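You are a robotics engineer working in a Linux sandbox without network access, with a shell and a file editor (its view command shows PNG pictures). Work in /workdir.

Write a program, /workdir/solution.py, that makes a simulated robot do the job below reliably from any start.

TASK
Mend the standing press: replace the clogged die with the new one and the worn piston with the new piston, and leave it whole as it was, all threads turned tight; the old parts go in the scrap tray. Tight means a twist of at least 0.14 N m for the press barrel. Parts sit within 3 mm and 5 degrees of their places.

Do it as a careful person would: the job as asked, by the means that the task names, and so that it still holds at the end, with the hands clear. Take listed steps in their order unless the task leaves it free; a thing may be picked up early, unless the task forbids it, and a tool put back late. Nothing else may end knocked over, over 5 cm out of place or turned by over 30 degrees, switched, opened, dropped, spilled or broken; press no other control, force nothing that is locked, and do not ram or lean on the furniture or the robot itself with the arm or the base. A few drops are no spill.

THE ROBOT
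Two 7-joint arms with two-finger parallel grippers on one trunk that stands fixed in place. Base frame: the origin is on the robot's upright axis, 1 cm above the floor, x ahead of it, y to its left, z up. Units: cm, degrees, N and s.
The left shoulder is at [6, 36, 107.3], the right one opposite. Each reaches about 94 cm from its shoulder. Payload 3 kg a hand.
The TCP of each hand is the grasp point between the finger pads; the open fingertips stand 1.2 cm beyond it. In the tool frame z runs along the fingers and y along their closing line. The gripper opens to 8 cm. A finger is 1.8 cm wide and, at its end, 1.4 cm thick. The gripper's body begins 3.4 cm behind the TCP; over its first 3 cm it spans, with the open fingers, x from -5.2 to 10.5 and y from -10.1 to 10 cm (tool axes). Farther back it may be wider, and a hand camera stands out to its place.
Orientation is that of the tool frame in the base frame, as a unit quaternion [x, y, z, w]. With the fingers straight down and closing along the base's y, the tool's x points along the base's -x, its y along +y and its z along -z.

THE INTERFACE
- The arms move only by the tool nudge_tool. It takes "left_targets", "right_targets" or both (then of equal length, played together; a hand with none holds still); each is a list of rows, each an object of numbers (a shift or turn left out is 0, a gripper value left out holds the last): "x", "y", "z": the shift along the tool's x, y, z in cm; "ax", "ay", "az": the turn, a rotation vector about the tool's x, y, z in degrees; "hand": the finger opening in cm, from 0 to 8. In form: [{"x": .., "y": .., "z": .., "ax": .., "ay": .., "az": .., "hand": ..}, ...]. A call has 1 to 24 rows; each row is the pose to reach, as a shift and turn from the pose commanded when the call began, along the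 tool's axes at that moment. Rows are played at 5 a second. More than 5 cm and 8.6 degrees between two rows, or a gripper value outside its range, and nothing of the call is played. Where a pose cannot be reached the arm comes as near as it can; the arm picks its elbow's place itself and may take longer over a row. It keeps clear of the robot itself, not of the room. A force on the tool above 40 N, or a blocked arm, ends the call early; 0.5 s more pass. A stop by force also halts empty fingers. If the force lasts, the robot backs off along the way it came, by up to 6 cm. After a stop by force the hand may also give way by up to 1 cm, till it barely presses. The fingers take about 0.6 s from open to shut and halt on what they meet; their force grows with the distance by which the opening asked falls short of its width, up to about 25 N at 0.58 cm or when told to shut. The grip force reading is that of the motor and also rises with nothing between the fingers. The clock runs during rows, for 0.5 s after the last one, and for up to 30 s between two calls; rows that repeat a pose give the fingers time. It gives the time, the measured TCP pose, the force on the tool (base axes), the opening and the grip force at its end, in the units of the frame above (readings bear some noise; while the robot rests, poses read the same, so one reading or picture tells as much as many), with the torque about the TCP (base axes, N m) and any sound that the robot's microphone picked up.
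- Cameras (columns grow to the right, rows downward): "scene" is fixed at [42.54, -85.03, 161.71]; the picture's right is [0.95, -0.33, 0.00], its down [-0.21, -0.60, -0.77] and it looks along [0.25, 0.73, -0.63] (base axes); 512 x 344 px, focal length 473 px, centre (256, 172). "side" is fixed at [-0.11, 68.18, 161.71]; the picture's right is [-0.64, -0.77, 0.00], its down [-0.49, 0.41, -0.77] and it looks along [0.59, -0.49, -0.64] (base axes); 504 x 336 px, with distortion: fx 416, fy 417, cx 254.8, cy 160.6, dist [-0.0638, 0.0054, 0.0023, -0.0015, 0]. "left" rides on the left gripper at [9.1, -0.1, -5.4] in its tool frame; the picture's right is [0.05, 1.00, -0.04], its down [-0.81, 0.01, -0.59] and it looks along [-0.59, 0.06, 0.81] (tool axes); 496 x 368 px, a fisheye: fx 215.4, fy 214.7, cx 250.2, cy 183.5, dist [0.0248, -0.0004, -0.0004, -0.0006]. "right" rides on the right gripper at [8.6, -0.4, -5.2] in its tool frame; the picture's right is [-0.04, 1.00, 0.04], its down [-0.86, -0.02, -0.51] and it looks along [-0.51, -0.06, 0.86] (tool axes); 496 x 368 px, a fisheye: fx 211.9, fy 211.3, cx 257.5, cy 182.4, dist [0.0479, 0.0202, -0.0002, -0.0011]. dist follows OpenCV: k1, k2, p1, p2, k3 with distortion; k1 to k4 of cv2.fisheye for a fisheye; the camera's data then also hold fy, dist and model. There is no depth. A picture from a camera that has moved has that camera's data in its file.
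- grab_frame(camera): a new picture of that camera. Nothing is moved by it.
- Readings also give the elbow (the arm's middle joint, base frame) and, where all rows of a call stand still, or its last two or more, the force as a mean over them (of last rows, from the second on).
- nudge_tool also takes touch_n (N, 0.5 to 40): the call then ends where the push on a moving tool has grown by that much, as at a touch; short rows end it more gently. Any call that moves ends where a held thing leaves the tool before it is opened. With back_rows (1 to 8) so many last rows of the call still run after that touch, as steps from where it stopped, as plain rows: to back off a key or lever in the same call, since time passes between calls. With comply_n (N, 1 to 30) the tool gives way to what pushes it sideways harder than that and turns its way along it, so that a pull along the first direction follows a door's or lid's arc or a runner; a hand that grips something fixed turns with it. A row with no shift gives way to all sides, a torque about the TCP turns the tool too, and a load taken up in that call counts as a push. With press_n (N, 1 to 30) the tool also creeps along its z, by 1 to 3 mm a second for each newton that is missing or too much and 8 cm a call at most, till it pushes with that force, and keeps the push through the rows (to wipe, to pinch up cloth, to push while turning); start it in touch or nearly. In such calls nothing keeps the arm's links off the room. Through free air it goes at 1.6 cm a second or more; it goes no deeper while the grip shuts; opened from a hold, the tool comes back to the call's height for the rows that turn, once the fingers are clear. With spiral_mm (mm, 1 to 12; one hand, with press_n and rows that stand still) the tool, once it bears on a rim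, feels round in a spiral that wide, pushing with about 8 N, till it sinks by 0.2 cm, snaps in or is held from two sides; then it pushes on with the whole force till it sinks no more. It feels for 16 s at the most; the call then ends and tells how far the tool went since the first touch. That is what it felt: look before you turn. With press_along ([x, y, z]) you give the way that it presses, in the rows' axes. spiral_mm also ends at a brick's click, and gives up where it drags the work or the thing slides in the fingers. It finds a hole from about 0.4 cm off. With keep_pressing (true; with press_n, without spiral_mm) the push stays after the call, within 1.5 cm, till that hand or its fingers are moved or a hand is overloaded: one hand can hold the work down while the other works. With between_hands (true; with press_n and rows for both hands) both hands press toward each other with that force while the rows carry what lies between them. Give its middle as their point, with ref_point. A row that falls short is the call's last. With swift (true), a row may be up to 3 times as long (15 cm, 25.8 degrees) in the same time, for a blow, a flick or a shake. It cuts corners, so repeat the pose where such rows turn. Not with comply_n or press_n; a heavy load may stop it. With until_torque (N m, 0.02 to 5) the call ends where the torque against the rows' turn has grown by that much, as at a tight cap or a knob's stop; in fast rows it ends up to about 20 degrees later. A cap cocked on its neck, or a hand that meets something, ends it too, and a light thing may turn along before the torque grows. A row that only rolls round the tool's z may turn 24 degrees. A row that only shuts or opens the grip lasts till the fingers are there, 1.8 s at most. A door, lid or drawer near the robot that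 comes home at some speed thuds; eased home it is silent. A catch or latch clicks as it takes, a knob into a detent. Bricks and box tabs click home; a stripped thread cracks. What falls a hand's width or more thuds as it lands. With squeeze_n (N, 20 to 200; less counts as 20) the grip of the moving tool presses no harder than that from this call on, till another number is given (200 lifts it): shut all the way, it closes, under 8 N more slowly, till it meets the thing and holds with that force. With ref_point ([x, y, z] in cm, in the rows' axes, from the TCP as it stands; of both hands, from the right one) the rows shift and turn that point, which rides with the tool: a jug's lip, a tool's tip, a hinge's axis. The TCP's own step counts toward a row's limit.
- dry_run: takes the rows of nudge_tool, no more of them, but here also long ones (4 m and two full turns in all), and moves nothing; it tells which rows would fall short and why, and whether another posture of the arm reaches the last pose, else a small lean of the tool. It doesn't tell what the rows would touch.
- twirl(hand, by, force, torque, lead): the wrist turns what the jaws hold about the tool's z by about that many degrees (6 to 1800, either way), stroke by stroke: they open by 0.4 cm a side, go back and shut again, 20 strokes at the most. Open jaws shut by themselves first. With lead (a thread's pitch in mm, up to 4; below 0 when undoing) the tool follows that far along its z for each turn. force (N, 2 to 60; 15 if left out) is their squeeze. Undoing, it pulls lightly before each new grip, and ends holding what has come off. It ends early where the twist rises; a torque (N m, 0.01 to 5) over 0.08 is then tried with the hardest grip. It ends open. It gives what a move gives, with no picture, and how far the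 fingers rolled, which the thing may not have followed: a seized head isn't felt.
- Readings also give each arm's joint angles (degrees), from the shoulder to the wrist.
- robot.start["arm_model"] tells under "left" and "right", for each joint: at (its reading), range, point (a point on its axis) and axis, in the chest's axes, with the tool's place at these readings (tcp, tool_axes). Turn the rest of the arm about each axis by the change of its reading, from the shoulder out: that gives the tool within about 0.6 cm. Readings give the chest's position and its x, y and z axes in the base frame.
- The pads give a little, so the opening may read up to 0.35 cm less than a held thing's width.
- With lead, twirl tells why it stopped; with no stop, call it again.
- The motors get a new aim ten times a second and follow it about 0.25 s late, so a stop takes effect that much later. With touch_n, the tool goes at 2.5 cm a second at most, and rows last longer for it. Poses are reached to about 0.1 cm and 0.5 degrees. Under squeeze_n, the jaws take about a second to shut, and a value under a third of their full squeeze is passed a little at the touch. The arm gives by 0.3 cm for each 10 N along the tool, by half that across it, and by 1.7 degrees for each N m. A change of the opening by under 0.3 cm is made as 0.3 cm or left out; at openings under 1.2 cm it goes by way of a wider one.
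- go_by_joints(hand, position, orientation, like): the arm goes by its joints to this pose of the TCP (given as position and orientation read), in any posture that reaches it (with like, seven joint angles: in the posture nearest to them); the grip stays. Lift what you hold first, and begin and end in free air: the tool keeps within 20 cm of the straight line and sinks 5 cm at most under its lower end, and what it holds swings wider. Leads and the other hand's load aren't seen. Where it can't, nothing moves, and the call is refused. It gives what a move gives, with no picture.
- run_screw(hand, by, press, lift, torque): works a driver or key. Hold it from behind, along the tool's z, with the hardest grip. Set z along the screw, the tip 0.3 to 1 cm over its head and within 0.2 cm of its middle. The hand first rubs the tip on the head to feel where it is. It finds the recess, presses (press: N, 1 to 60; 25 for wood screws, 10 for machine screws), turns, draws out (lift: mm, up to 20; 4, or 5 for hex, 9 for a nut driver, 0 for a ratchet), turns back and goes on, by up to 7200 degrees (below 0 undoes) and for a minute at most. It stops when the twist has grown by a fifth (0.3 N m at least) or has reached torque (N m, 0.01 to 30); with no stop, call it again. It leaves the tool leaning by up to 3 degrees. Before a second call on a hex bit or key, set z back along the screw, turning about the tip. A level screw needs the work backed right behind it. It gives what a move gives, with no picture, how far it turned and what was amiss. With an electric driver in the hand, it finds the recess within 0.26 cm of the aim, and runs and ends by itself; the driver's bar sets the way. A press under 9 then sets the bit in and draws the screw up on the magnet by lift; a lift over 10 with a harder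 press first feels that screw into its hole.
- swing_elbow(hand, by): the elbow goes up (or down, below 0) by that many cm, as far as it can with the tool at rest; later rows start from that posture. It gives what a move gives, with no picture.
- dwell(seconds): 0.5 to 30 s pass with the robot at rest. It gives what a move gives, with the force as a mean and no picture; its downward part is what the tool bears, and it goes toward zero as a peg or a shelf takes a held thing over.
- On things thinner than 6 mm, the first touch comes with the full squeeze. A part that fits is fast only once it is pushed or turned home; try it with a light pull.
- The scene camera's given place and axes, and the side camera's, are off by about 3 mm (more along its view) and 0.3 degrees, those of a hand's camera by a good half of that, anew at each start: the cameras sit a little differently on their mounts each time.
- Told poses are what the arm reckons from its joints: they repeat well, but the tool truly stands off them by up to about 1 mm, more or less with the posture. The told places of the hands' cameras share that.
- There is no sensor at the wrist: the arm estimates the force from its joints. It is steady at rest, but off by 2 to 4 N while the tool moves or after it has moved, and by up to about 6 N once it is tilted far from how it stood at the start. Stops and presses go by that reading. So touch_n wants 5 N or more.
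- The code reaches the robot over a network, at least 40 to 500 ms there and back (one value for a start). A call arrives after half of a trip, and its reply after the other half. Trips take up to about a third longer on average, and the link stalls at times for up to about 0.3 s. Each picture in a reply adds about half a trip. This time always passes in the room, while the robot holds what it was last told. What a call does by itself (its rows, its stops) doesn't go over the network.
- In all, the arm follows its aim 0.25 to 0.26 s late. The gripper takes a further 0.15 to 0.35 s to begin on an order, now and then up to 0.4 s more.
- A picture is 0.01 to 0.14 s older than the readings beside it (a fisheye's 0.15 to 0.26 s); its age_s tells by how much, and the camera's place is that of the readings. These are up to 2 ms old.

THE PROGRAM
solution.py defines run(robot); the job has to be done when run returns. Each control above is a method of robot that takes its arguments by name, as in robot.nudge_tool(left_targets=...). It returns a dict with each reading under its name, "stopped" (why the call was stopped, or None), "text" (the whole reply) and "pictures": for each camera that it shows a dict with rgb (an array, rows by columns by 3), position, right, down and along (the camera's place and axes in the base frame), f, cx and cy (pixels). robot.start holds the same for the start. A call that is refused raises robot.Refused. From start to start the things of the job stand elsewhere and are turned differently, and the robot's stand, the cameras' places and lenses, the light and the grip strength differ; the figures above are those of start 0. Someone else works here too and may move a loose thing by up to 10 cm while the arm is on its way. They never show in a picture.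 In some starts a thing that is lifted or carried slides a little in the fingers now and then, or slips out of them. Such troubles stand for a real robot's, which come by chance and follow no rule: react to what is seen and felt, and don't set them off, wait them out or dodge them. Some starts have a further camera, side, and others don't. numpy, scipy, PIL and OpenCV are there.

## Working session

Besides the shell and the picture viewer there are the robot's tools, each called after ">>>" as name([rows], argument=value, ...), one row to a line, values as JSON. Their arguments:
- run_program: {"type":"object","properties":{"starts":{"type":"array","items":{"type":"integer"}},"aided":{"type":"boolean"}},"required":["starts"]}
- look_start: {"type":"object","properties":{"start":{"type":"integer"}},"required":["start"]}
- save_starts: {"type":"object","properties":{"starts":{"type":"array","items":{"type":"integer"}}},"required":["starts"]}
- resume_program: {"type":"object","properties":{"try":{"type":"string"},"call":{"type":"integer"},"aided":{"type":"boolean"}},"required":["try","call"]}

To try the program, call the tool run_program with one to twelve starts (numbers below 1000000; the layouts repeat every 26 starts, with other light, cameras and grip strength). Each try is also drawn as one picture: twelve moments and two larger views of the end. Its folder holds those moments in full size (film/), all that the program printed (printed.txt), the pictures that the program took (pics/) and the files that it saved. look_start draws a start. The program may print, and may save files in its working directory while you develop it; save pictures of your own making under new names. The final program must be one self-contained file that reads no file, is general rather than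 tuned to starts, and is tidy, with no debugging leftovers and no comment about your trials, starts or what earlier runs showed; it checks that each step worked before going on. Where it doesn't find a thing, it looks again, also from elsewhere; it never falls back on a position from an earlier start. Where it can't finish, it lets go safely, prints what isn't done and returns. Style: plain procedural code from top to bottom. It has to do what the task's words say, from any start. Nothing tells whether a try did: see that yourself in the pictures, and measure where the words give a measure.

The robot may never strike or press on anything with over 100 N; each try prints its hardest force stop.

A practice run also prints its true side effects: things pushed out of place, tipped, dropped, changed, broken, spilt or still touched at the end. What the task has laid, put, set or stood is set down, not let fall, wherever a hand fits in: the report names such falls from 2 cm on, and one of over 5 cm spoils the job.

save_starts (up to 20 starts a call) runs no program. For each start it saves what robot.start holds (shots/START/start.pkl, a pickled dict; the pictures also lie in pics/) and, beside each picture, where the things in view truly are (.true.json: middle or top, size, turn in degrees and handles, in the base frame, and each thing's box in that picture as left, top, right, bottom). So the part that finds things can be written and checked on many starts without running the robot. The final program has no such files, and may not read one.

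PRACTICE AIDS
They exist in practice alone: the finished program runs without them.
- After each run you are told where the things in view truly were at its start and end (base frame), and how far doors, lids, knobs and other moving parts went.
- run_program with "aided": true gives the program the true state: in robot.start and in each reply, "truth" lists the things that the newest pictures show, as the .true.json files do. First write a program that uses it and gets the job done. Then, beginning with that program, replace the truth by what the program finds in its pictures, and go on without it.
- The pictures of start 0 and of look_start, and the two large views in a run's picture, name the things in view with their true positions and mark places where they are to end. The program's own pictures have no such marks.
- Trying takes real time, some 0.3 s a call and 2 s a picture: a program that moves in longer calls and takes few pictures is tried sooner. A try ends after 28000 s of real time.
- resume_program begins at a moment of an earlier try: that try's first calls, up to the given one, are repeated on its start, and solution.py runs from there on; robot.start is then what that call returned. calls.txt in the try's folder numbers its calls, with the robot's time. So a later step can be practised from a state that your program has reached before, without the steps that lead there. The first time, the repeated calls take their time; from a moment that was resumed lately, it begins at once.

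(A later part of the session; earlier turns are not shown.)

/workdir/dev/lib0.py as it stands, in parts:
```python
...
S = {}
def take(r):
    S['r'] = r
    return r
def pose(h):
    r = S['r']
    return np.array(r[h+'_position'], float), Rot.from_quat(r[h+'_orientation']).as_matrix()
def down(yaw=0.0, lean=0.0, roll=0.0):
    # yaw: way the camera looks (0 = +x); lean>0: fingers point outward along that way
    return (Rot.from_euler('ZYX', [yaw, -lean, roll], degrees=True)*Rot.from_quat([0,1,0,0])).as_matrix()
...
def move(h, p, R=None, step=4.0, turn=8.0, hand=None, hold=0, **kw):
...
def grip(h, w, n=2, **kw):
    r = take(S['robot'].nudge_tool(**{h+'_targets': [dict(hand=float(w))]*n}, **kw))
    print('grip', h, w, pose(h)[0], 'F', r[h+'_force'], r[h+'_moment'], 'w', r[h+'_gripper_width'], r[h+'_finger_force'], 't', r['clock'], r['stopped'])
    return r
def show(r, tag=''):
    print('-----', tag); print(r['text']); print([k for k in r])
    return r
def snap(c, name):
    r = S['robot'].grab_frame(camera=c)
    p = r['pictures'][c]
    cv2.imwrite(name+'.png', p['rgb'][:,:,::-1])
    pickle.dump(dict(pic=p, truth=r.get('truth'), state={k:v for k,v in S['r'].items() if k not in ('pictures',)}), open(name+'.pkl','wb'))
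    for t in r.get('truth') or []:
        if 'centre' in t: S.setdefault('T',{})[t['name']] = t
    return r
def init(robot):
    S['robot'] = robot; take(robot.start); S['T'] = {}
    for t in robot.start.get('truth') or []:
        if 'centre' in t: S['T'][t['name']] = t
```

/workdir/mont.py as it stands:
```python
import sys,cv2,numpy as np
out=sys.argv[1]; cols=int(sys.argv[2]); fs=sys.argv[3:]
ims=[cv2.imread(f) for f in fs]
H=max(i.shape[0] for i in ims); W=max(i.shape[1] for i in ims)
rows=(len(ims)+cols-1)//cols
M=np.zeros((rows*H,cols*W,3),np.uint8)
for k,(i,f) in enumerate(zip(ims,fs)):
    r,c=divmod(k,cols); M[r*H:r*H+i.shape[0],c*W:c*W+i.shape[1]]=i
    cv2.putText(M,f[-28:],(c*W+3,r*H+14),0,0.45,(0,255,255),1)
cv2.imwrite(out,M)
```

View /workdir/v/a.png

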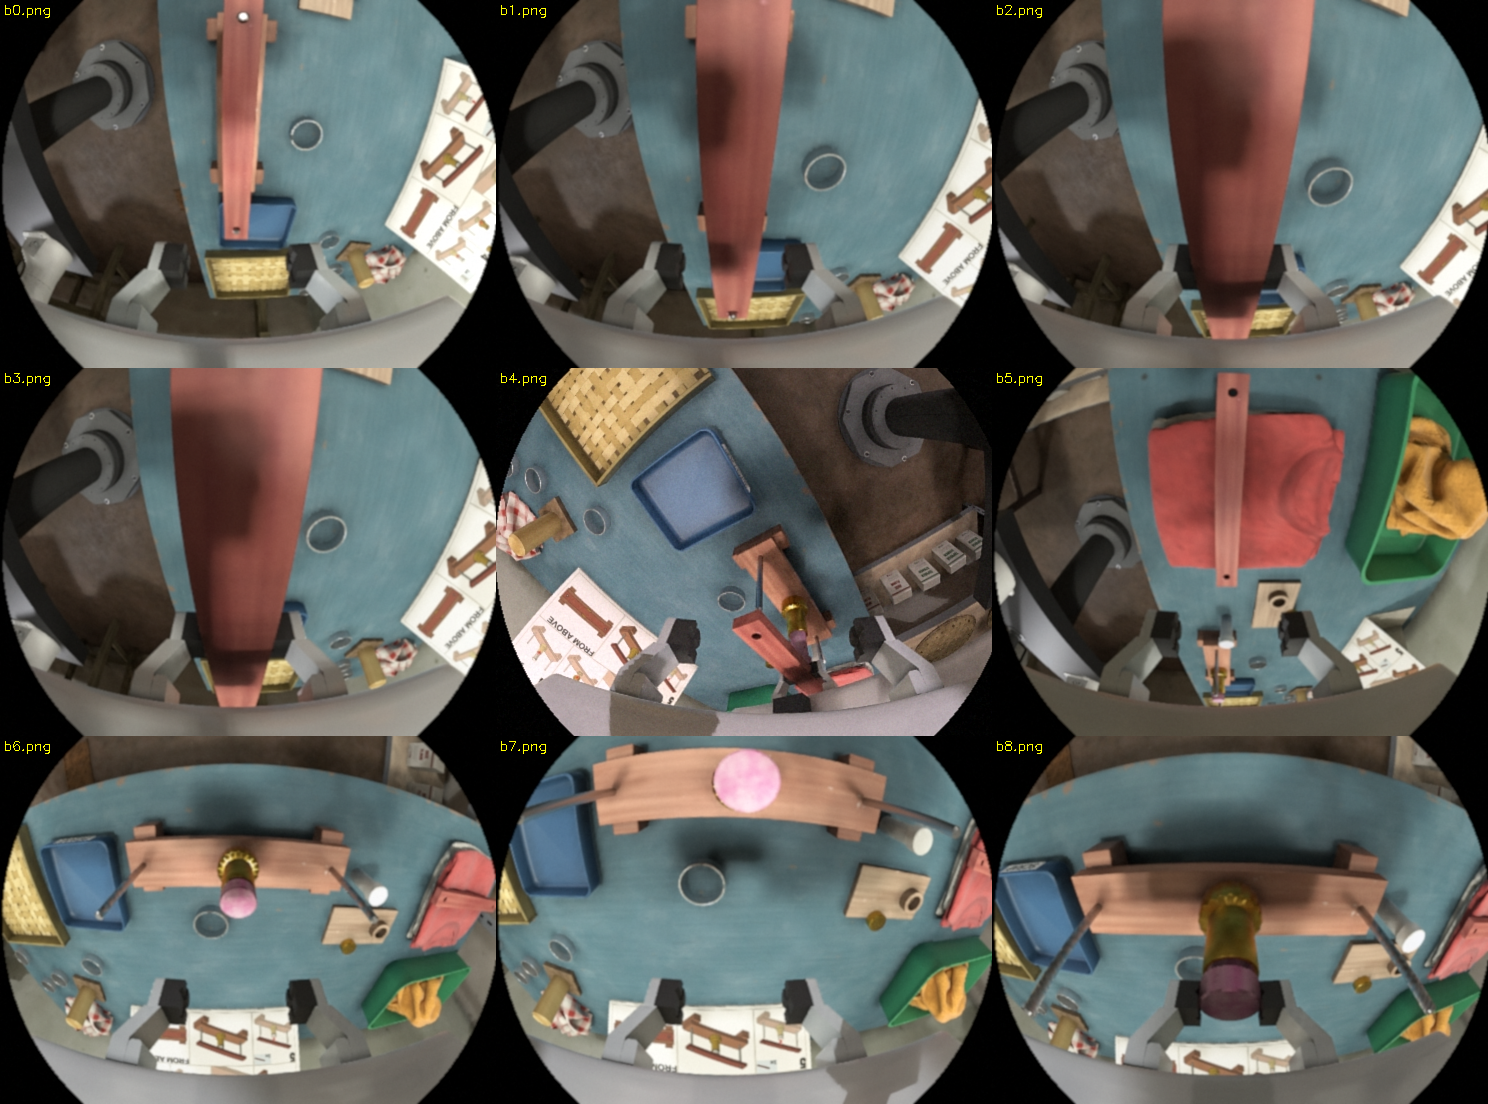

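View /workdir/v/b.png

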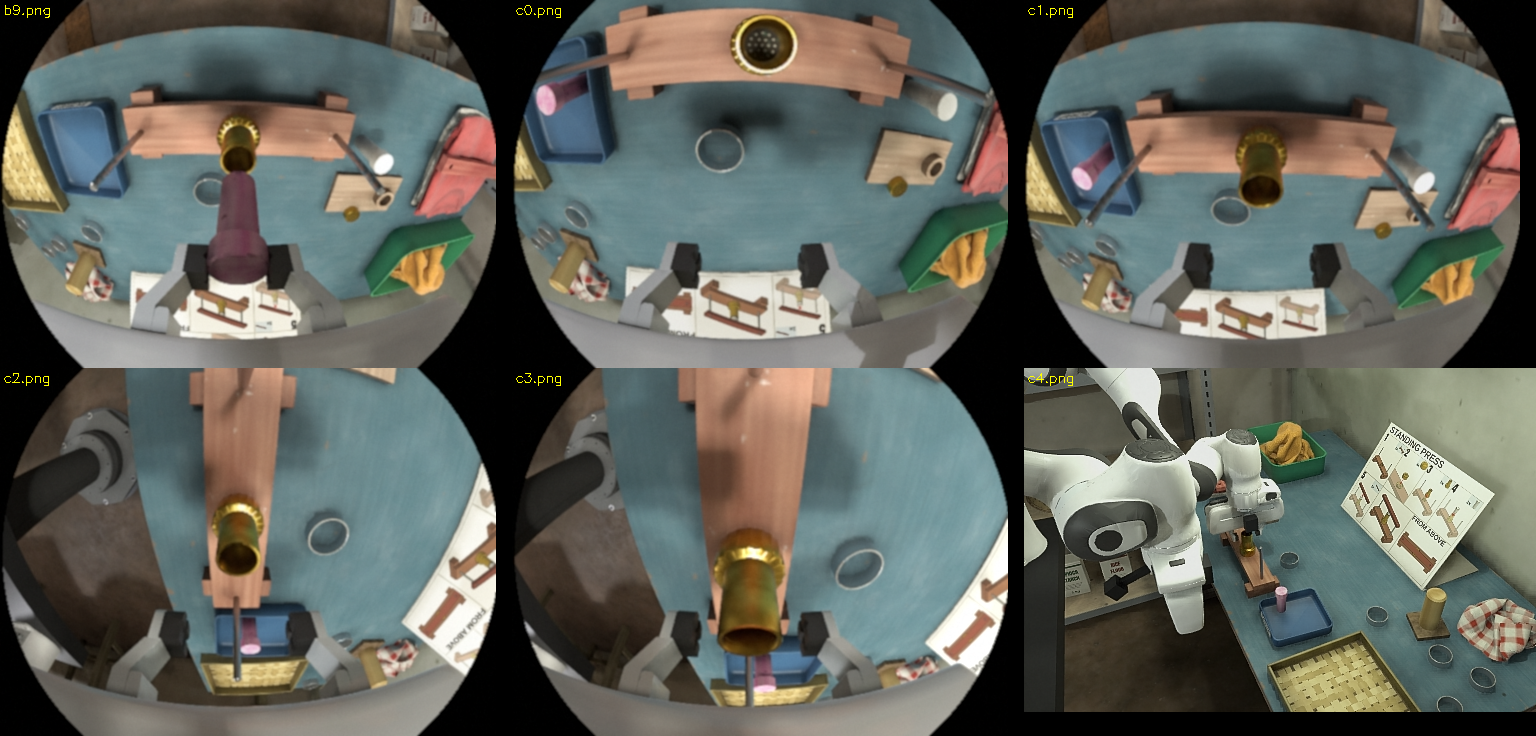

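```bash
cd /workdir; cat >> dev/lib0.py <<'E'
def tr(*names):
    for n in names:
        t = S['T'].get(n)
        if t: print('   TRUE', n, t['centre'], t['yaw'], t['tilt'], t['foot_top_z'])
E
cat > dev/e3.py <<'E'
def run(robot):
    init(robot); T = S['T']
    c = np.array([66.0,9.6,0]); yaw = 3
    P = lambda z: np.array([c[0], c[1], z])
    move('left', P(83.7), down(yaw-90), step=0.1, touch_n=8)
    grip('left', 0, 3); snap('left','d0'); tr('press barrel','press stand')
    for a in (-80,-70,-50,-20,20,60,100):
        move('left', pose('left')[0]*[0,0,1]+P(0), down(yaw+a), turn=5, touch_n=15); snap('left','d%d'%(a+100)); tr('press barrel','press stand')
    grip('left', 5, 3)
    move('left', P(84), down(yaw-20))
    r = show(take(robot.twirl(hand='left', by=-720, force=25, lead=-3)))
    snap('left','e0'); tr('press barrel','press stand', 'clogged die')
E
cat dev/lib0.py dev/e3.py > solution.py
```

```text
(no output)
```

>>> resume_program(try="004_start0", call=44, aided=true)

```text
start 0: the program ran to its end; ended at 154 s after 21 calls; force stops 1, the hardest at 40 N; side effects: none; picture: runs/005_start0/film.png
truly, at the start (base frame, cm): press stand middle [66.0, 9.6, 80.5], turned -87.0 degrees; new die middle [80.2, 30.3, 74.9], turned -109.0 degrees; new piston middle [67.2, 27.4, 76.4], turned -162.0 degrees; press bar middle [66.0, 9.6, 86.7], turned -87.0 degrees; press barrel middle [66.0, 9.6, 80.8], turned -87.0 degrees; worn piston middle [66.0, 9.6, 82.7], turned -87.0 degrees; scrap tray top [71.0, -13.9, 73.5], turned -90.0 degrees; scrap tray middle [71.0, -13.9, 74.6], turned -90.0 degrees; metal ring mould middle [77.0, 6.4, 74.0], turned -95.0 degrees
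truly, at the end (base frame, cm): press stand middle [65.9, 9.7, 80.5], turned -84.0 degrees; new die middle [80.2, 30.3, 74.9], turned -109.0 degrees; new piston middle [67.2, 27.4, 76.4], turned -162.0 degrees; press bar middle [66.0, 55.0, 77.9], turned -88.0 degrees; press barrel middle [65.9, 9.7, 81.2], turned 89.0 degrees; worn piston middle [69.0, -9.7, 76.9], turned -112.0 degrees; scrap tray top [71.0, -13.9, 73.5], turned -90.0 degrees; metal ring mould middle [77.0, 6.4, 74.0], turned -95.0 degrees; scrap tray middle [71.0, -13.9, 74.6], turned -90.0 degrees; spares block middle [76.3, 31.9, 74.4], turned -88.0 degrees; metal ring mould middle [90.2, -20.0, 74.0], turned -152.0 degrees; square tray middle [73.0, -36.6, 74.4], turned -85.0 degrees
0 [77.5, 84.1]
   TRUE press stand [66.1, 9.6, 80.5] -85.0 0 [73.0, 88.0]
move left [66.    9.6  83.72] err [-0.01 -0.02  0.02] [ 0.02 -0.11 -0.04] F [0.0, -1.0, -1.3] [0.08, 0.19, -0.07] w 2.92 24.7 t 74.7 None []
   TRUE press barrel [66.1, 9.6, 80.9] 8.0 0 [77.6, 84.2]
   TRUE press stand [66.1, 9.6, 80.5] -85.0 0 [73.0, 88.0]
move left [66.    9.6  83.74] err [-0.01 -0.02  0.01] [0.   0.   0.18] F [-1.8, -2.3, 0.7] [0.04, -0.07, -0.09] w 2.92 24.6 t 77.3 None []
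   TRUE press barrel [66.0, 9.7, 80.9] 48.0 0 [77.6, 84.2]
   TRUE press stand [66.0, 9.7, 80.5] -85.0 0 [73.0, 88.0]
move left [66.    9.6  83.75] err [-0.01  0.02  0.04] [-0.16 -0.02 -0.18] F [1.9, -2.2, 1.5] [0.06, 0.12, -0.07] w 2.92 24.9 t 79.7 None []
   TRUE press barrel [66.0, 9.7, 80.9] 88.0 0 [77.6, 84.2]
   TRUE press stand [66.0, 9.7, 80.5] -85.0 0 [73.0, 88.0]
grip left 5 [65.97  9.64 83.74] F [-0.4, -0.9, -0.7] [0.15, -0.11, 0.03] w 5.02 0.0 t 81.3 None
move left [66.   9.6 84. ] err [ 0.    0.   -0.03] [ 0.    0.   -0.36] F [-0.7, -0.4, 0.3] [0.14, -0.09, 0.0] w 5.02 0.0 t 85.2 None []
----- 
clock: 153.8
left_position: [65.87, 9.68, 84.54]
left_orientation: [0.14, 0.99, 0.0, 0.003]
left_force: [3.5, 0.3, 1.6]
left_mean force: [3.33, 0.24, 1.48]
left_moment: [0.04, 0.37, 0.0]
left_gripper_width: 4.52
left_finger_force: 0.0
left_joint angles: [24.7, 35.0, -1.0, 103.5, 0.8, 41.3, 7.2]
left_elbow: [28.71, 25.69, 128.5]
right_position: [44.86, -29.93, 104.91]
right_orientation: [0.003, 1.0, 0.0, 0.0]
right_force: [0.7, -1.2, -0.1]
right_mean force: [0.65, -1.19, -0.11]
right_moment: [0.16, 0.09, 0.03]
right_gripper_width: 8.0
right_finger_force: 0.0
right_joint angles: [15.7, -25.8, -6.5, 148.3, -3.4, 57.4, 11.9]
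right_elbow: [0.08, -38.6, 139.3]
chest position: [-0.0, 0.01, 107.3]
chest axes: [[1.0, 0.0, 0.0], [0.0, 1.0, 0.0], [0.0, 0.0, 1.0]]
stops so far: 1, the hardest at 40 N
fingers rolled: -720.0
strokes: 6
['stopped', 'text', 'clock', 'left_position', 'left_orientation', 'left_force', 'left_mean force', 'left_moment', 'left_gripper_width', 'left_finger_force', 'left_joint angles', 'left_elbow', 'right_position', 'right_orientation', 'right_force', 'right_mean force', 'right_moment', 'right_gripper_width', 'right_finger_force', 'right_joint angles', 'right_elbow', 'chest position', 'chest axes', 'stops so far', 'fingers rolled', 'strokes', 'truth', 'pictures']
   TRUE press barrel [65.9, 9.7, 81.2] 89.0 0 [77.9, 84.5]
   TRUE press stand [65.9, 9.7, 80.5] -84.0 0 [73.0, 88.0]
```

```bash
cd /workdir; cd runs/005_start0; head -30 printed.txt | cut -c1-260; cat calls.txt | tail -25; python3 ../../mont.py ../../v/a.png 3 d0.png d120.png d200.png e0.png film/10*.png
```

```text
move left [66.   9.6 83.7] err [0.01 0.01 0.  ] [ 0.32  0.17 -0.  ] F [0.4, 1.8, 0.2] [-0.18, -0.02, -0.06] w 4.98 0.0 t 64.1 None []
grip left 0 [66.01  9.61 83.71] F [-1.9, 3.0, 0.7] [-0.18, -0.01, -0.08] w 3.04 25.6 t 65.9 None
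   TRUE press barrel [66.0, 9.6, 80.8] -87.0 0 [77.5, 84.1]
   TRUE press stand [66.0, 9.6, 80.5] -87.0 0 [73.0, 88.0]
move left [66.    9.6  83.71] err [0.01 0.03 0.  ] [-0.32 -0.04  0.07] F [1.1, -1.0, 1.4] [0.27, 0.14, -0.08] w 2.98 25.1 t 67.3 None []
   TRUE press barrel [66.0, 9.6, 80.8] -87.0 0 [77.5, 84.1]
   TRUE press stand [66.0, 9.6, 80.5] -87.0 0 [73.0, 88.0]
move left [66.    9.6  83.71] err [ 0.04 -0.02  0.  ] [ 0.22  0.13 -0.32] F [-0.1, 0.2, 0.6] [-0.08, -0.13, -0.23] w 2.94 24.7 t 68.5 None []
   TRUE press barrel [66.1, 9.5, 80.8] -82.0 0 [77.5, 84.1]
   TRUE press stand [66.1, 9.5, 80.5] -85.0 0 [73.0, 88.0]
move left [66.    9.6  83.71] err [ 0.02 -0.04  0.  ] [0.2  0.16 0.33] F [-1.2, -1.7, 2.3] [0.25, -0.14, -0.08] w 2.92 24.7 t 70.3 None []
   TRUE press barrel [66.1, 9.5, 80.8] -62.0 0 [77.5, 84.1]
   TRUE press stand [66.1, 9.5, 80.5] -85.0 0 [73.0, 88.0]
move left [66.    9.6  83.71] err [0.02 0.   0.01] [-0.02 -0.11  0.2 ] F [-0.7, -1.5, -1.5] [-0.11, -0.01, 0.02] w 2.92 24.9 t 72.3 None []
   TRUE press barrel [66.1, 9.6, 80.8] -32.0 0 [77.5, 84.1]
   TRUE press stand [66.1, 9.6, 80.5] -85.0 0 [73.0, 88.0]
move left [66.    9.6  83.72] err [-0.01 -0.02  0.02] [ 0.02 -0.11 -0.04] F [0.0, -1.0, -1.3] [0.08, 0.19, -0.07] w 2.92 24.7 t 74.7 None []
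   TRUE press barrel [66.1, 9.6, 80.9] 8.0 0 [77.6, 84.2]
   TRUE press stand [66.1, 9.6, 80.5] -85.0 0 [73.0, 88.0]
move left [66.    9.6  83.74] err [-0.01 -0.02  0.01] [0.   0.   0.18] F [-1.8, -2.3, 0.7] [0.04, -0.07, -0.09] w 2.92 24.6 t 77.3 None []
   TRUE press barrel [66.0, 9.7, 80.9] 48.0 0 [77.6, 84.2]
   TRUE press stand [66.0, 9.7, 80.5] -85.0 0 [73.0, 88.0]
move left [66.    9.6  83.75] err [-0.01  0.02  0.04] [-0.16 -0.02 -0.18] F [1.9, -2.2, 1.5] [0.06, 0.12, -0.07] w 2.92 24.9 t 79.7 None []
   TRUE press barrel [66.0, 9.7, 80.9] 88.0 0 [77.6, 84.2]
   TRUE press stand [66.0, 9.7, 80.5] -85.0 0 [73.0, 88.0]
grip left 5 [65.97  9.64 83.74] F [-0.4, -0.9, -0.7] [0.15, -0.11, 0.03] w 5.02 0.0 t 81.3 None
move left [66.   9.6 84. ] err [ 0.    0.   -0.03] [ 0.    0.   -0.36] F [-0.7, -0.4, 0.3] [0.14, -0.09, 0.0] w 5.02 0.0 t 85.2 None []
----- 
clock: 153.8
left_position: [65.87, 9.68, 84.54]
41 62.2 s nudge_tool
42 62.3 s grab_frame
43 62.5 s grab_frame
44 62.7 s grab_frame
45 64.1 s nudge_tool
46 65.9 s nudge_tool
47 66.0 s grab_frame
48 67.3 s nudge_tool
49 67.4 s grab_frame
50 68.5 s nudge_tool
51 68.6 s grab_frame
52 70.3 s nudge_tool
53 70.4 s grab_frame
54 72.3 s nudge_tool
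55 72.4 s grab_frame
56 74.7 s nudge_tool
57 74.8 s grab_frame
58 77.3 s nudge_tool
59 77.4 s grab_frame
60 79.7 s nudge_tool
61 79.8 s grab_frame
62 81.3 s nudge_tool
63 85.2 s nudge_tool
64 153.8 s twirl
65 153.9 s grab_frame
```

View /workdir/v/a.png

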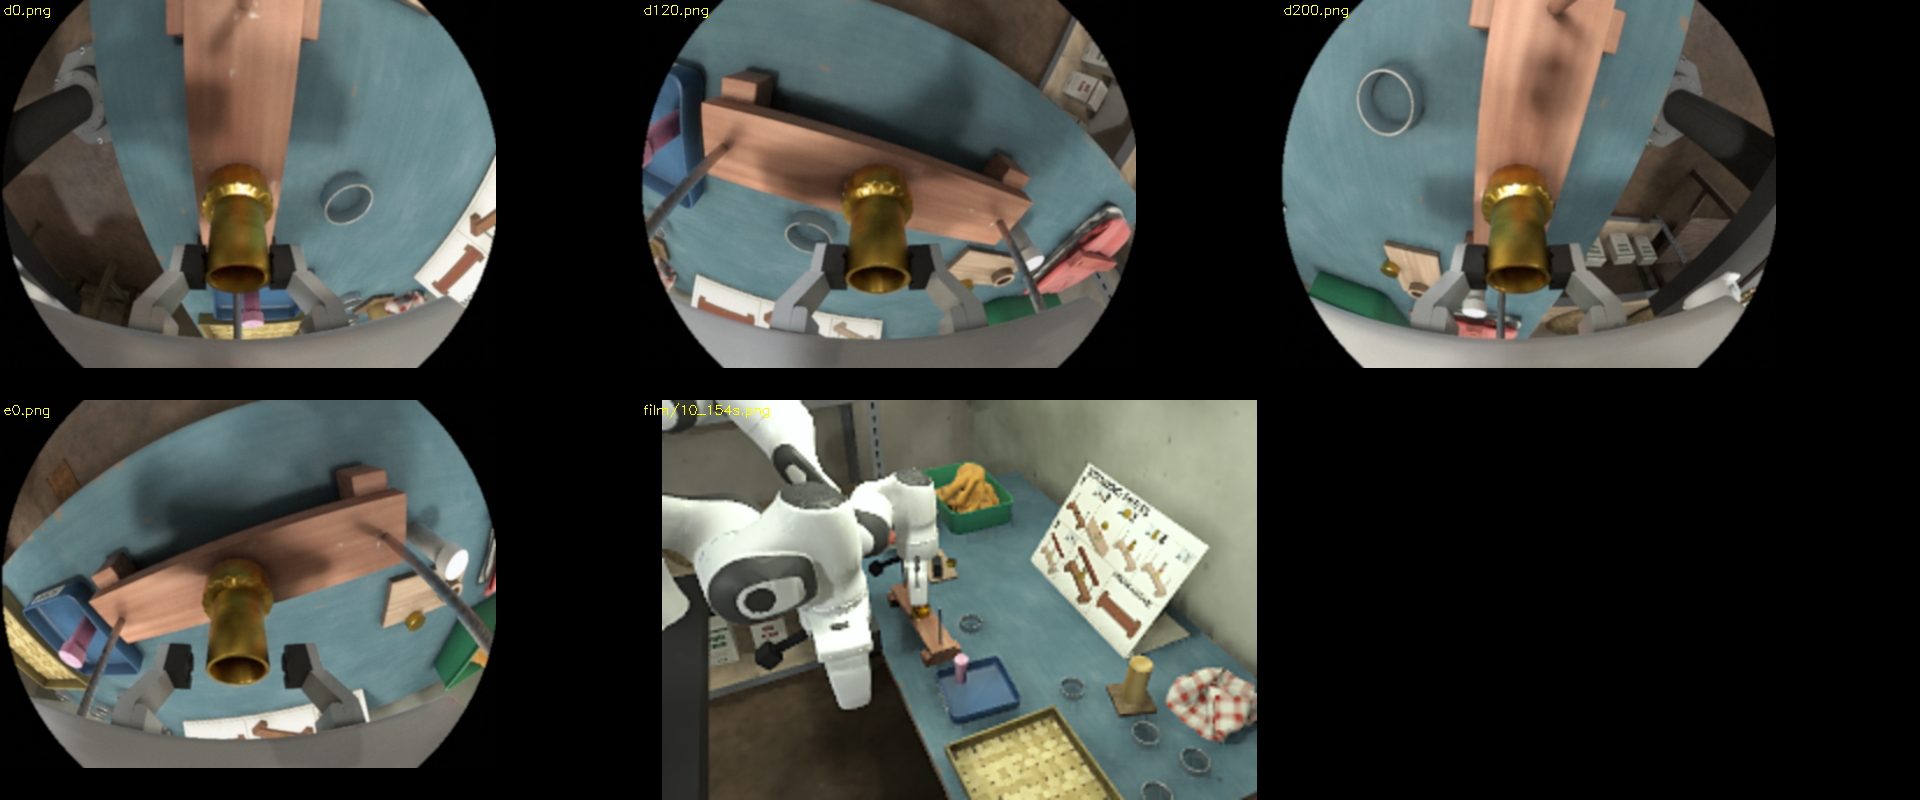

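```bash
cd /workdir; cat > dev/e4.py <<'E'
def run(robot):
    init(robot); T = S['T']
    c = np.array([65.9,9.7,0]); yaw = 6
    P = lambda z: np.array([c[0], c[1], z])
    z = 84.1
    for k in range(6):
        move('left', P(z), down(-20), hand=5)
        move('left', P(z), down(-140), hand=5)
        grip('left', 0, 1)
        for a in (-80,-20,40,100):
            z += 0.025
            move('left', P(z+0.15), down(a)); snap('left','d%d_%d'%(k,a+100)); tr('press barrel','press stand')
        move('left', P(z+0.6), down(100), step=0.2); snap('left','f%d'%k); tr('press barrel','press stand')
        if T['press stand']['foot_top_z'][0] < 73.1 and T['press stand']['centre'][2] < 80.6: break
        move('left', P(z), down(100), step=0.2)
        grip('left', 5, 1)
    move('left', P(z+5), down(100), step=0.5); snap('left','g0')
    move('left', P(z+7), down(0)); snap('left','g1')
    move('left', P(97), down(0));
    move('left', [78,17,97], down(0));
    move('left', [78,17,81], down(-90));
    move('left', [78,17,78.5], down(-90), step=0.2, touch_n=5);
    grip('left', 5, 1)
    move('left', [78,17,95], down(-90)); snap('left','g2')
    move('left', P(95), down(0));
    move('left', P(86), down(yaw)); snap('left','g3')
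    move('left', P(86), down(yaw-90)); snap('left','g4')
    move('left', P(81), down(yaw-90), step=0.3, touch_n=6); snap('left','g5')
    tr('press barrel','press stand', 'clogged die')
E
cat dev/lib0.py dev/e4.py > solution.py
```

```text
(no output)
```

>>> resume_program(try="005_start0", call=65, aided=true)

```text
start 0: the program ran to its end; ended at 246 s after 61 calls; force stops 0; side effects: tin ring1 was pushed out of place; picture: runs/006_start0/film.png
truly, at the start (base frame, cm): press stand middle [66.0, 9.6, 80.5], turned -87.0 degrees; new die middle [80.2, 30.3, 74.9], turned -109.0 degrees; new piston middle [67.2, 27.4, 76.4], turned -162.0 degrees; press bar middle [66.0, 9.6, 86.7], turned -87.0 degrees; press barrel middle [66.0, 9.6, 80.8], turned -87.0 degrees; worn piston middle [66.0, 9.6, 82.7], turned -87.0 degrees; scrap tray top [71.0, -13.9, 73.5], turned -90.0 degrees; scrap tray middle [71.0, -13.9, 74.6], turned -90.0 degrees; metal ring mould middle [77.0, 6.4, 74.0], turned -95.0 degrees
truly, at the end (base frame, cm): press stand middle [65.7, 10.3, 80.5], turned -127.0 degrees; new die middle [80.2, 30.3, 74.9], turned -109.0 degrees; new piston middle [67.2, 27.4, 76.4], turned -162.0 degrees; press bar middle [66.0, 55.0, 77.9], turned -88.0 degrees; press barrel middle [78.9, 16.8, 78.7], turned -105.0 degrees; clogged die middle [65.8, 10.3, 78.6], turned -127.0 degrees; worn piston middle [69.0, -9.7, 76.9], turned -112.0 degrees; scrap tray top [71.0, -13.9, 73.5], turned -90.0 degrees; metal ring mould middle [81.1, 14.6, 74.0], turned -129.0 degrees; scrap tray middle [71.0, -13.9, 74.6], turned -90.0 degrees; spares block middle [76.3, 31.9, 74.4], turned -88.0 degrees; metal ring mould middle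 [90.2, -20.0, 74.0], turned -152.0 degrees; square tray middle [73.0, -36.6, 74.4], turned -85.0 degrees; folded red t-shirt middle [68.3, 54.2, 76.2], turned -84.0 degrees
8.2, 84.8]
   TRUE press stand [65.9, 9.7, 80.5] -127.0 0 [73.0, 88.0]
move left [65.9   9.7  84.55] err [-0.01  0.01 -0.03] [-0.16 -0.01 -0.02] F [-1.0, 1.1, -1.6] [-0.13, -0.13, -0.05] w 2.92 24.6 t 216.4 None []
   TRUE press barrel [65.9, 9.7, 81.5] 85.0 0 [78.2, 84.8]
   TRUE press stand [65.9, 9.7, 80.5] -127.0 0 [73.0, 88.0]
move left [65.9  9.7 85. ] err [-0.02  0.02 -0.02] [0.   0.   0.14] F [-2.5, -0.1, -2.7] [0.07, -0.34, -0.05] w 2.92 25.4 t 217.8 None []
   TRUE press barrel [65.9, 9.7, 82.0] 85.0 0 [78.7, 85.3]
   TRUE press stand [65.9, 9.7, 80.5] -127.0 0 [73.0, 88.0]
move left [65.9  9.7 89.4] err [ 0.03 -0.07  0.08] [0.   0.   0.14] F [1.6, 0.6, -1.7] [-0.02, 0.18, -0.12] w 2.92 25.3 t 220.4 None []
move left [65.9  9.7 91.4] err [0.   0.06 0.03] [0.   0.11 0.23] F [0.3, 0.3, -2.5] [-0.03, 0.02, 0.04] w 2.92 24.5 t 223.9 None []
move left [65.9  9.7 97. ] err [-0.02 -0.07 -0.06] [ 0.    0.23 -0.34] F [0.6, -0.3, -1.6] [0.01, 0.07, -0.05] w 2.92 24.7 t 225.1 None []
move left [78 17 97] err [0.   0.   0.11] [ 0.23 -0.34  0.11] F [-0.1, -0.1, -0.6] [0.09, 0.0, 0.03] w 2.92 24.9 t 226.5 None []
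move left [78 17 81] err [ 0.15 -0.35  1.2 ] [0.24 0.08 0.65] F [-1.6, -5.3, 17.7] [0.45, 0.25, 0.39] w 2.96 25.0 t 229.5 None []
move left [78.  17.  78.5] err [ 0.12 -0.24  3.47] [0.24 0.24 0.32] F [0.7, -0.1, 1.0] [0.04, 0.05, 0.08] w 2.94 25.0 t 231.1 stopped in row 5 (left hand): the force on the tool changed by as much as was asked; the commanded pose now lies on the row's line, as far along as the tool got []
grip left 5 [78.05 16.85 82.03] F [-0.2, -2.3, 0.4] [0.11, -0.27, 0.15] w 5.04 0.2 t 232.3 None
move left [78 17 95] err [-0.02  0.19 -0.09] [-0.32 -0.   -0.  ] F [0.0, 0.9, -0.9] [-0.15, -0.09, -0.04] w 5.04 0.1 t 233.7 None []
move left [65.9  9.7 95. ] err [-0.09 -0.02  0.11] [-0.46 -0.34 -0.23] F [3.3, -0.1, 0.9] [0.17, 0.35, -0.12] w 5.04 0.0 t 236.9 None []
move left [65.9  9.7 86. ] err [0.02 0.05 0.02] [0.34 0.02 0.07] F [-1.1, -0.4, 0.0] [0.19, -0.04, -0.04] w 5.04 0.0 t 238.1 None []
move left [65.9  9.7 86. ] err [-0.04  0.04 -0.07] [-0.18  0.32 -0.32] F [0.2, 0.5, 0.7] [0.02, 0.1, 0.09] w 5.04 0.1 t 241.3 None []
move left [65.9  9.7 81. ] err [ 0.04 -0.01  0.02] [0.   0.   0.32] F [-0.3, -0.2, 1.9] [0.15, 0.03, -0.05] w 5.04 0.1 t 245.5 None []
   TRUE press barrel [78.9, 16.8, 78.7] -105.0 15 [74.9, 82.4]
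   TRUE press stand [65.7, 10.3, 80.5] -127.0 0 [73.0, 88.0]
   TRUE clogged die [65.8, 10.3, 78.6] -127.0 0 [77.9, 79.3]
```

```bash
cd /workdir; cd runs/006_start0; head -70 printed.txt | cut -c1-200;  python3 ../../mont.py ../../v/a.png 3 d0_20.png g[0-5].png
```

```text
move left [65.9  9.7 84.1] err [-0.01  0.    0.02] [0.13 0.09 0.3 ] F [-0.2, 0.3, 0.6] [-0.07, -0.05, 0.06] w 5.02 0.0 t 155.2 None []
move left [65.9  9.7 84.1] err [-0.04 -0.07 -0.04] [-0.18 -0.19 -0.48] F [0.8, -0.3, 1.0] [0.11, 0.1, -0.05] w 5.02 0.1 t 159.1 None []
grip left 0 [65.88  9.66 84.06] F [0.5, -1.4, 1.0] [0.24, 0.09, -0.03] w 2.98 25.3 t 160.8 None
move left [65.9   9.7  84.28] err [-0.01  0.08 -0.19] [-0.16 -0.01  0.14] F [0.2, -0.2, -2.1] [0.09, -0.02, 0.06] w 2.98 24.7 t 163.0 None []
   TRUE press barrel [65.9, 9.8, 81.2] 149.0 0 [77.9, 84.5]
   TRUE press stand [65.9, 9.8, 80.5] -84.0 0 [73.0, 88.0]
move left [65.9  9.7 84.3] err [ 0.02  0.04 -0.03] [-0.07  0.25 -0.15] F [1.5, -0.2, -6.5] [0.16, 0.04, 0.05] w 2.96 25.1 t 165.4 None []
   TRUE press barrel [65.9, 9.7, 81.4] -151.0 0 [78.1, 84.7]
   TRUE press stand [65.9, 9.7, 80.8] -35.0 0 [73.2, 88.3]
move left [65.9   9.7  84.33] err [ 0.01 -0.1   0.08] [ 0.23 -0.28 -0.01] F [1.3, -0.2, -6.0] [0.05, 0.21, 0.02] w 2.96 25.1 t 167.8 None []
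   TRUE press barrel [65.9, 9.6, 81.5] -91.0 0 [78.2, 84.9]
   TRUE press stand [65.9, 9.6, 80.9] 15.0 0 [73.3, 88.4]
move left [65.9   9.7  84.35] err [ 0.02  0.02 -0.04] [ 0.15  0.18 -0.18] F [-1.2, 0.8, -7.3] [-0.06, -0.11, -0.01] w 2.96 25.1 t 170.2 None []
   TRUE press barrel [65.9, 9.7, 81.5] -31.0 0 [78.1, 84.8]
   TRUE press stand [65.9, 9.7, 80.8] 70.0 0 [73.3, 88.3]
move left [65.9  9.7 84.8] err [-0.02 -0.04  0.02] [0.15 0.18 0.3 ] F [-0.8, 0.5, -6.1] [-0.05, 0.0, 0.04] w 2.96 24.5 t 171.6 None []
   TRUE press barrel [65.9, 9.7, 82.2] -31.0 0 [78.9, 85.5]
   TRUE press stand [65.9, 9.7, 81.5] 70.0 0 [74.0, 89.0]
move left [65.9  9.7 84.2] err [-0.06  0.07  0.21] [-0.48 -0.04 -0.18] F [-1.3, -0.3, -3.5] [0.19, -0.2, 0.0] w 2.96 25.7 t 173.9 None []
grip left 5 [65.86  9.76 84.44] F [-0.1, -0.4, 0.0] [0.09, -0.08, -0.14] w 4.96 0.1 t 175.1 None
move left [65.9  9.7 84.2] err [ 0.03 -0.01  0.06] [ 0.21 -0.15 -0.15] F [-0.9, 0.5, 0.0] [0.05, -0.1, 0.11] w 4.96 0.0 t 178.8 None []
move left [65.9  9.7 84.2] err [-0.04  0.   -0.06] [-0.22 -0.08  0.24] F [0.6, 0.5, 0.4] [0.0, -0.09, 0.06] w 4.96 0.0 t 182.4 None []
grip left 0 [65.86  9.71 84.13] F [-1.1, 0.0, 0.9] [0.16, -0.23, 0.0] w 2.96 25.4 t 184.2 None
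move left [65.9   9.7  84.38] err [ 0.    0.03 -0.22] [-0.16 -0.01 -0.02] F [0.5, -0.8, -2.9] [0.16, -0.02, -0.03] w 2.96 25.3 t 186.4 None []
   TRUE press barrel [65.9, 9.7, 81.2] 27.0 0 [77.9, 84.5]
   TRUE press stand [65.9, 9.7, 80.5] 71.0 0 [73.0, 88.0]
move left [65.9  9.7 84.4] err [ 0.01 -0.02 -0.  ] [0.27 0.19 0.08] F [-0.6, 0.4, -6.2] [0.17, -0.05, -0.04] w 2.94 25.5 t 188.8 None []
   TRUE press barrel [65.9, 9.7, 81.5] 86.0 0 [78.2, 84.8]
   TRUE press stand [65.9, 9.7, 80.8] 121.0 0 [73.2, 88.3]
move left [65.9   9.7  84.43] err [0.01 0.   0.02] [-0.04  0.11 -0.01] F [0.7, 0.5, -6.2] [0.06, 0.16, 0.08] w 2.94 24.8 t 191.2 None []
   TRUE press barrel [65.9, 9.7, 81.6] 146.0 0 [78.3, 84.9]
   TRUE press stand [65.9, 9.7, 80.9] 178.0 0 [73.4, 88.4]
move left [65.9   9.7  84.45] err [ 0.01  0.   -0.05] [ 0.32  0.03 -0.34] F [2.4, -0.1, -6.4] [0.1, 0.29, 0.0] w 2.92 24.5 t 193.7 None []
   TRUE press barrel [65.9, 9.7, 81.5] -154.0 0 [78.2, 84.8]
   TRUE press stand [65.9, 9.7, 80.8] -127.0 0 [73.2, 88.4]
move left [65.9  9.7 84.9] err [-0.03 -0.05  0.06] [-0.15 -0.18  0.14] F [0.8, 0.4, -6.3] [0.05, 0.14, -0.15] w 2.92 24.8 t 195.1 None []
   TRUE press barrel [65.9, 9.7, 82.0] -154.0 0 [78.7, 85.4]
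   TRUE press stand [65.9, 9.7, 81.3] -127.0 0 [73.8, 88.8]
move left [65.9  9.7 84.3] err [-0.01  0.03  0.15] [-0.15 -0.18  0.14] F [0.6, -1.6, -5.9] [0.34, 0.04, 0.04] w 2.92 25.4 t 196.6 None []
grip left 5 [65.9   9.71 84.53] F [2.1, -0.5, 0.0] [0.15, 0.25, -0.05] w 5.02 0.1 t 197.8 None
move left [65.9  9.7 84.3] err [ 0.    0.03 -0.02] [-0.05  0.36 -0.39] F [0.8, 0.9, 0.7] [-0.02, 0.06, -0.13] w 5.02 0.1 t 201.7 None []
move left [65.9  9.7 84.3] err [-0.01 -0.01 -0.05] [ 0.33 -0.24  0.24] F [1.9, -1.0, -0.3] [0.19, 0.18, -0.04] w 5.02 0.1 t 205.3 None []
grip left 0 [65.89  9.7  84.25] F [1.1, -1.4, -0.1] [0.25, 0.15, -0.12] w 2.92 25.3 t 207.0 None
move left [65.9   9.7  84.48] err [-0.03  0.03  0.01] [-0.09  0.07  0.14] F [2.4, -0.2, -1.6] [0.21, 0.2, 0.0] w 2.92 25.3 t 209.2 None []
   TRUE press barrel [65.9, 9.7, 81.5] -94.0 0 [78.2, 84.8]
   TRUE press stand [65.9, 9.7, 80.5] -127.0 0 [73.0, 88.0]
move left [65.9  9.7 84.5] err [ 0.02  0.   -0.08] [-0.04 -0.23 -0.15] F [0.8, 0.9, -1.1] [0.17, 0.05, 0.06] w 2.92 25.3 t 211.6 None []
   TRUE press barrel [65.9, 9.7, 81.4] -35.0 0 [78.1, 84.7]
   TRUE press stand [66.0, 9.8, 80.5] -127.0 0 [73.0, 88.0]
move left [65.9   9.7  84.53] err [ 0.03 -0.04  0.03] [ 0.    0.   -0.12] F [0.1, -0.3, -1.8] [0.17, 0.08, -0.04] w 2.92 24.1 t 214.0 None []
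   TRUE press barrel [65.9, 9.6, 81.5] 25.0 0 [78.2, 84.8]
   TRUE press stand [65.9, 9.7, 80.5] -127.0 0 [73.0, 88.0]
move left [65.9   9.7  84.55] err [-0.01  0.01 -0.03] [-0.16 -0.01 -0.02] F [-1.0, 1.1, -1.6] [-0.13, -0.13, -0.05] w 2.92 24.6 t 216.4 None []
   TRUE press barrel [65.9, 9.7, 81.5] 85.0 0 [78.2, 84.8]
   TRUE press stand [65.9, 9.7, 80.5] -127.0 0 [73.0, 88.0]
move left [65.9  9.7 85. ] err [-0.02  0.02 -0.02] [0.   0.   0.14] F [-2.5, -0.1, -2.7] [0.07, -0.34, -0.05] w 2.92 25.4 t 217.8 None []
   TRUE press barrel [65.9, 9.7, 82.0] 85.0 0 [78.7, 85.3]
   TRUE press stand [65.9, 9.7, 80.5] -127.0 0 [73.0, 88.0]
move left [65.9  9.7 89.4] err [ 0.03 -0.07  0.08] [0.   0.   0.14] F [1.6, 0.6, -1.7] [-0.02, 0.18, -0.12] w 2.92 25.3 t 220.4 None []
move left [65.9  9.7 91.4] err [0.   0.06 0.03] [0.   0.11 0.23] F [0.3, 0.3, -2.5] [-0.03, 0.02, 0.04] w 2.92 24.5 t 223.9 None []
move left [65.9  9.7 97. ] err [-0.02 -0.07 -0.06] [ 0.    0.23 -0.34] F [0.6, -0.3, -1.6] [0.01, 0.07, -0.05] w 2.92 24.7 t 225.1 None []
move left [78 17 97] err [0.   0.   0.11] [ 0.23 -0.34  0.11] F [-0.1, -0.1, -0.6] [0.09, 0.0, 0.03] w 2.92 24.9 t 226.5 None []
move left [78 17 81] err [ 0.15 -0.35  1.2 ] [0.24 0.08 0.65] F [-1.6, -5.3, 17.7] [0.45, 0.25, 0.39] w 2.96 25.0 t 229.5 None []
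move left [78.  17.  78.5] err [ 0.12 -0.24  3.47] [0.24 0.24 0.32] F [0.7, -0.1, 1.0] [0.04, 0.05, 0.08] w 2.94 25.0 t 231.1 stopped in row 5 (left hand): the force on the tool changed by as much as 
grip left 5 [78.05 16.85 82.03] F [-0.2, -2.3, 0.4] [0.11, -0.27, 0.15] w 5.04 0.2 t 232.3 None
move left [78 17 95] err [-0.02  0.19 -0.09] [-0.32 -0.   -0.  ] F [0.0, 0.9, -0.9] [-0.15, -0.09, -0.04] w 5.04 0.1 t 233.7 None []
move left [65.9  9.7 95. ] err [-0.09 -0.02  0.11] [-0.46 -0.34 -0.23] F [3.3, -0.1, 0.9] [0.17, 0.35, -0.12] w 5.04 0.0 t 236.9 None []
move left [65.9  9.7 86. ] err [0.02 0.05 0.02] [0.34 0.02 0.07] F [-1.1, -0.4, 0.0] [0.19, -0.04, -0.04] w 5.04 0.0 t 238.1 None []
move left [65.9  9.7 86. ] err [-0.04  0.04 -0.07] [-0.18  0.32 -0.32] F [0.2, 0.5, 0.7] [0.02, 0.1, 0.09] w 5.04 0.1 t 241.3 None []
move left [65.9  9.7 81. ] err [ 0.04 -0.01  0.02] [0.   0.   0.32] F [-0.3, -0.2, 1.9] [0.15, 0.03, -0.05] w 5.04 0.1 t 245.5 None []
```

View /workdir/v/a.png

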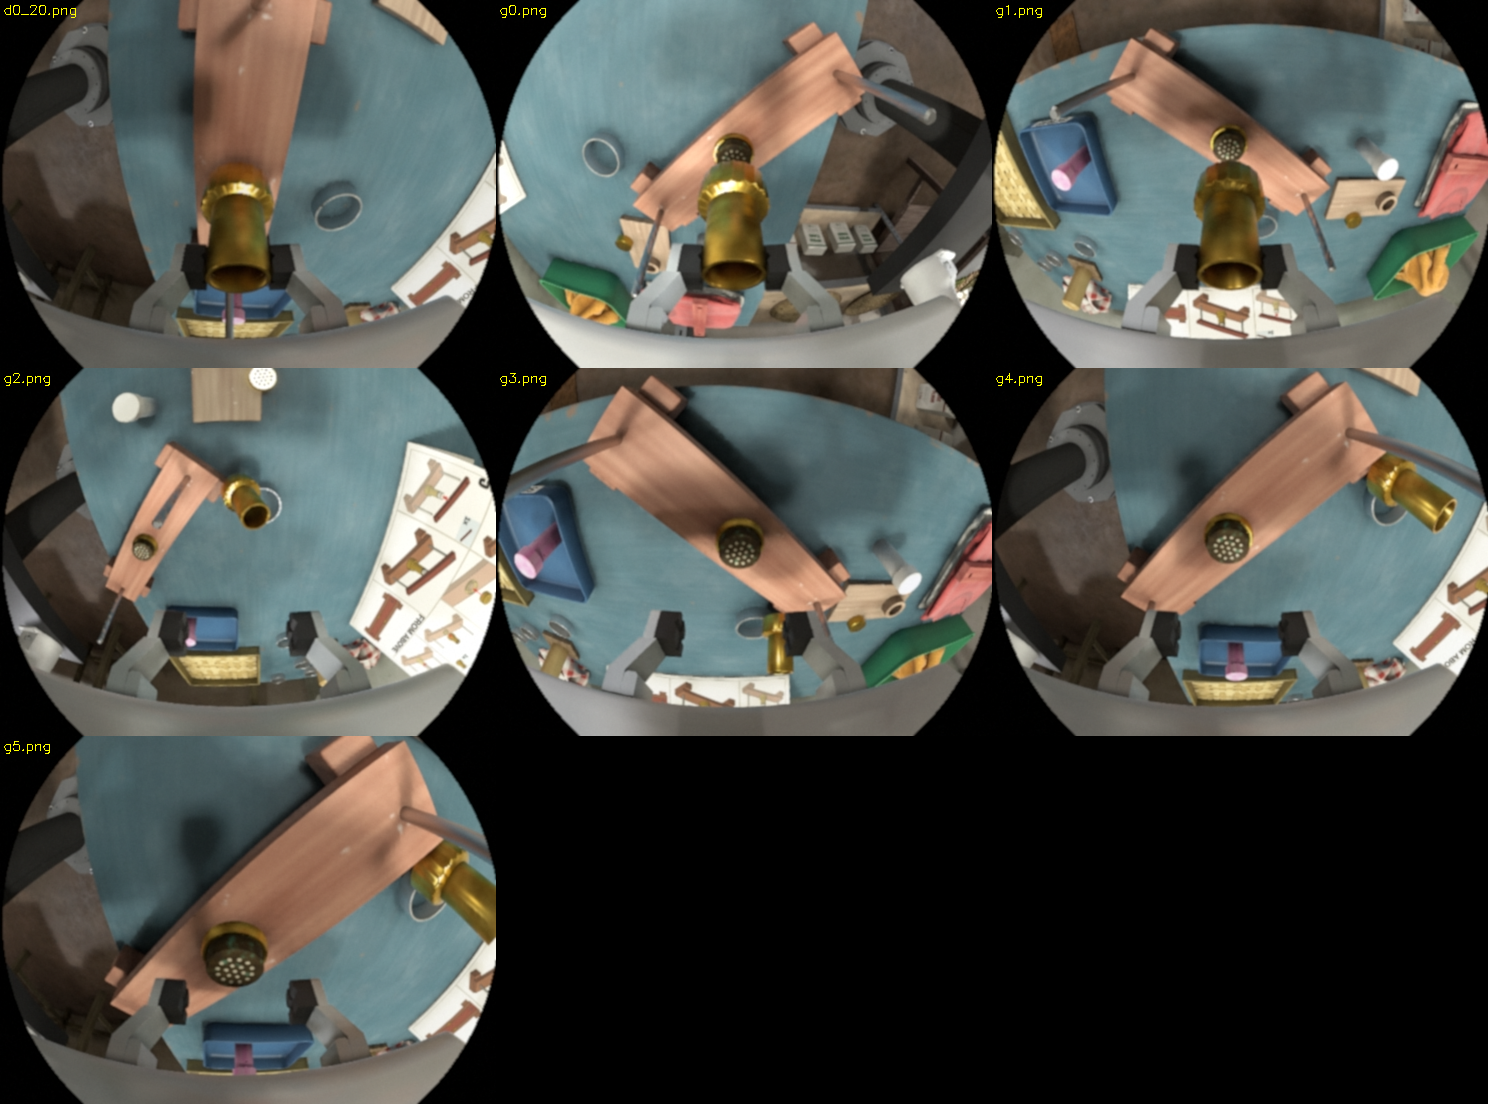

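```bash
cd /workdir; cat >> dev/lib0.py <<'E'
def roll(h, by, per=20.0, dz=0.0, **kw):
    n = int(np.ceil(abs(by)/per))
    r = take(S['robot'].nudge_tool(**{h+'_targets': [dict(az=by*k/n, z=dz*k/n) for k in range(1,n+1)]}, **kw))
    p,R = pose(h)
    print('roll', h, by, p, 'yaw', round(np.degrees(np.arctan2(-R[1,0],-R[0,0])),1), 'F', r[h+'_force'], r[h+'_moment'], 'w', r[h+'_gripper_width'], 'q7', r[h+'_joint angles'][6], 't', r['clock'], r['stopped'], [l for l in r['text'].split('\n') if not l.startswith(('left','right','chest','clock','stopped'))])
    return r
E
cat > dev/e5.py <<'E'
def run(robot):
    init(robot); T = S['T']
    c = np.array([66.0,9.6,0]); yaw = 3
    P = lambda z: np.array([c[0], c[1], z])
    move('left', P(83.7), down(-140))
    for k in range(5):
        grip('left', 0, 1)
        if k == 0:
            take(robot.nudge_tool(left_targets=[{}]*5, press_n=10))
            for j in range(8):
                roll('left', -3, 1.5, press_n=10); snap('left','x'); tr('press barrel','press stand')
            roll('left', -216)
        else:
            roll('left', -240)
        snap('left','x'); tr('press barrel','press stand')
        if k == 4: break
        grip('left', 5, 1)
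        roll('left', 240, dz=-0.1)
    z = pose('left')[0][2]
    move('left', P(z+1), down(100), step=0.2); snap('left','g0'); tr('press barrel','press stand')
    move('left', P(97), down(100));
    move('left', P(97), down(-20));
    move('left', [60,5,105], down(-90));
    move('right', [60,-5,100], down(70,70)); snap('right','h0')
    move('right', [60,0,96], down(70,95)); snap('right','h1')
    move('right', [55,-10,100], down(70,70));
    move('right', [50,-25,105], down(20,0));
    move('left', [78,17,97], down(-20));
    move('left', [78,17,80], down(-20));
    move('left', [78,17,78.5], down(-20), step=0.15, touch_n=5);
    grip('left', 5, 1)
    move('left', [78,17,95], down(-20)); snap('left','g2')
    move('left', P(95), down(0));
    move('left', P(86), down(yaw)); snap('left','g3')
    move('left', P(81), down(yaw), step=0.3, touch_n=6); snap('left','g4')
    move('left', P(79.7), down(yaw), step=0.15, touch_n=6); snap('left','g5')
    grip('left', 0, 1); snap('left','g6')
    tr('press barrel','press stand', 'clogged die')
    move('left', P(82), down(yaw), step=0.15); snap('left','g7')
    tr('press barrel','press stand', 'clogged die')
    move('left', P(88), down(yaw)); snap('left','g8')
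E
cat dev/lib0.py dev/e5.py > solution.py
```

```text
(no output)
```

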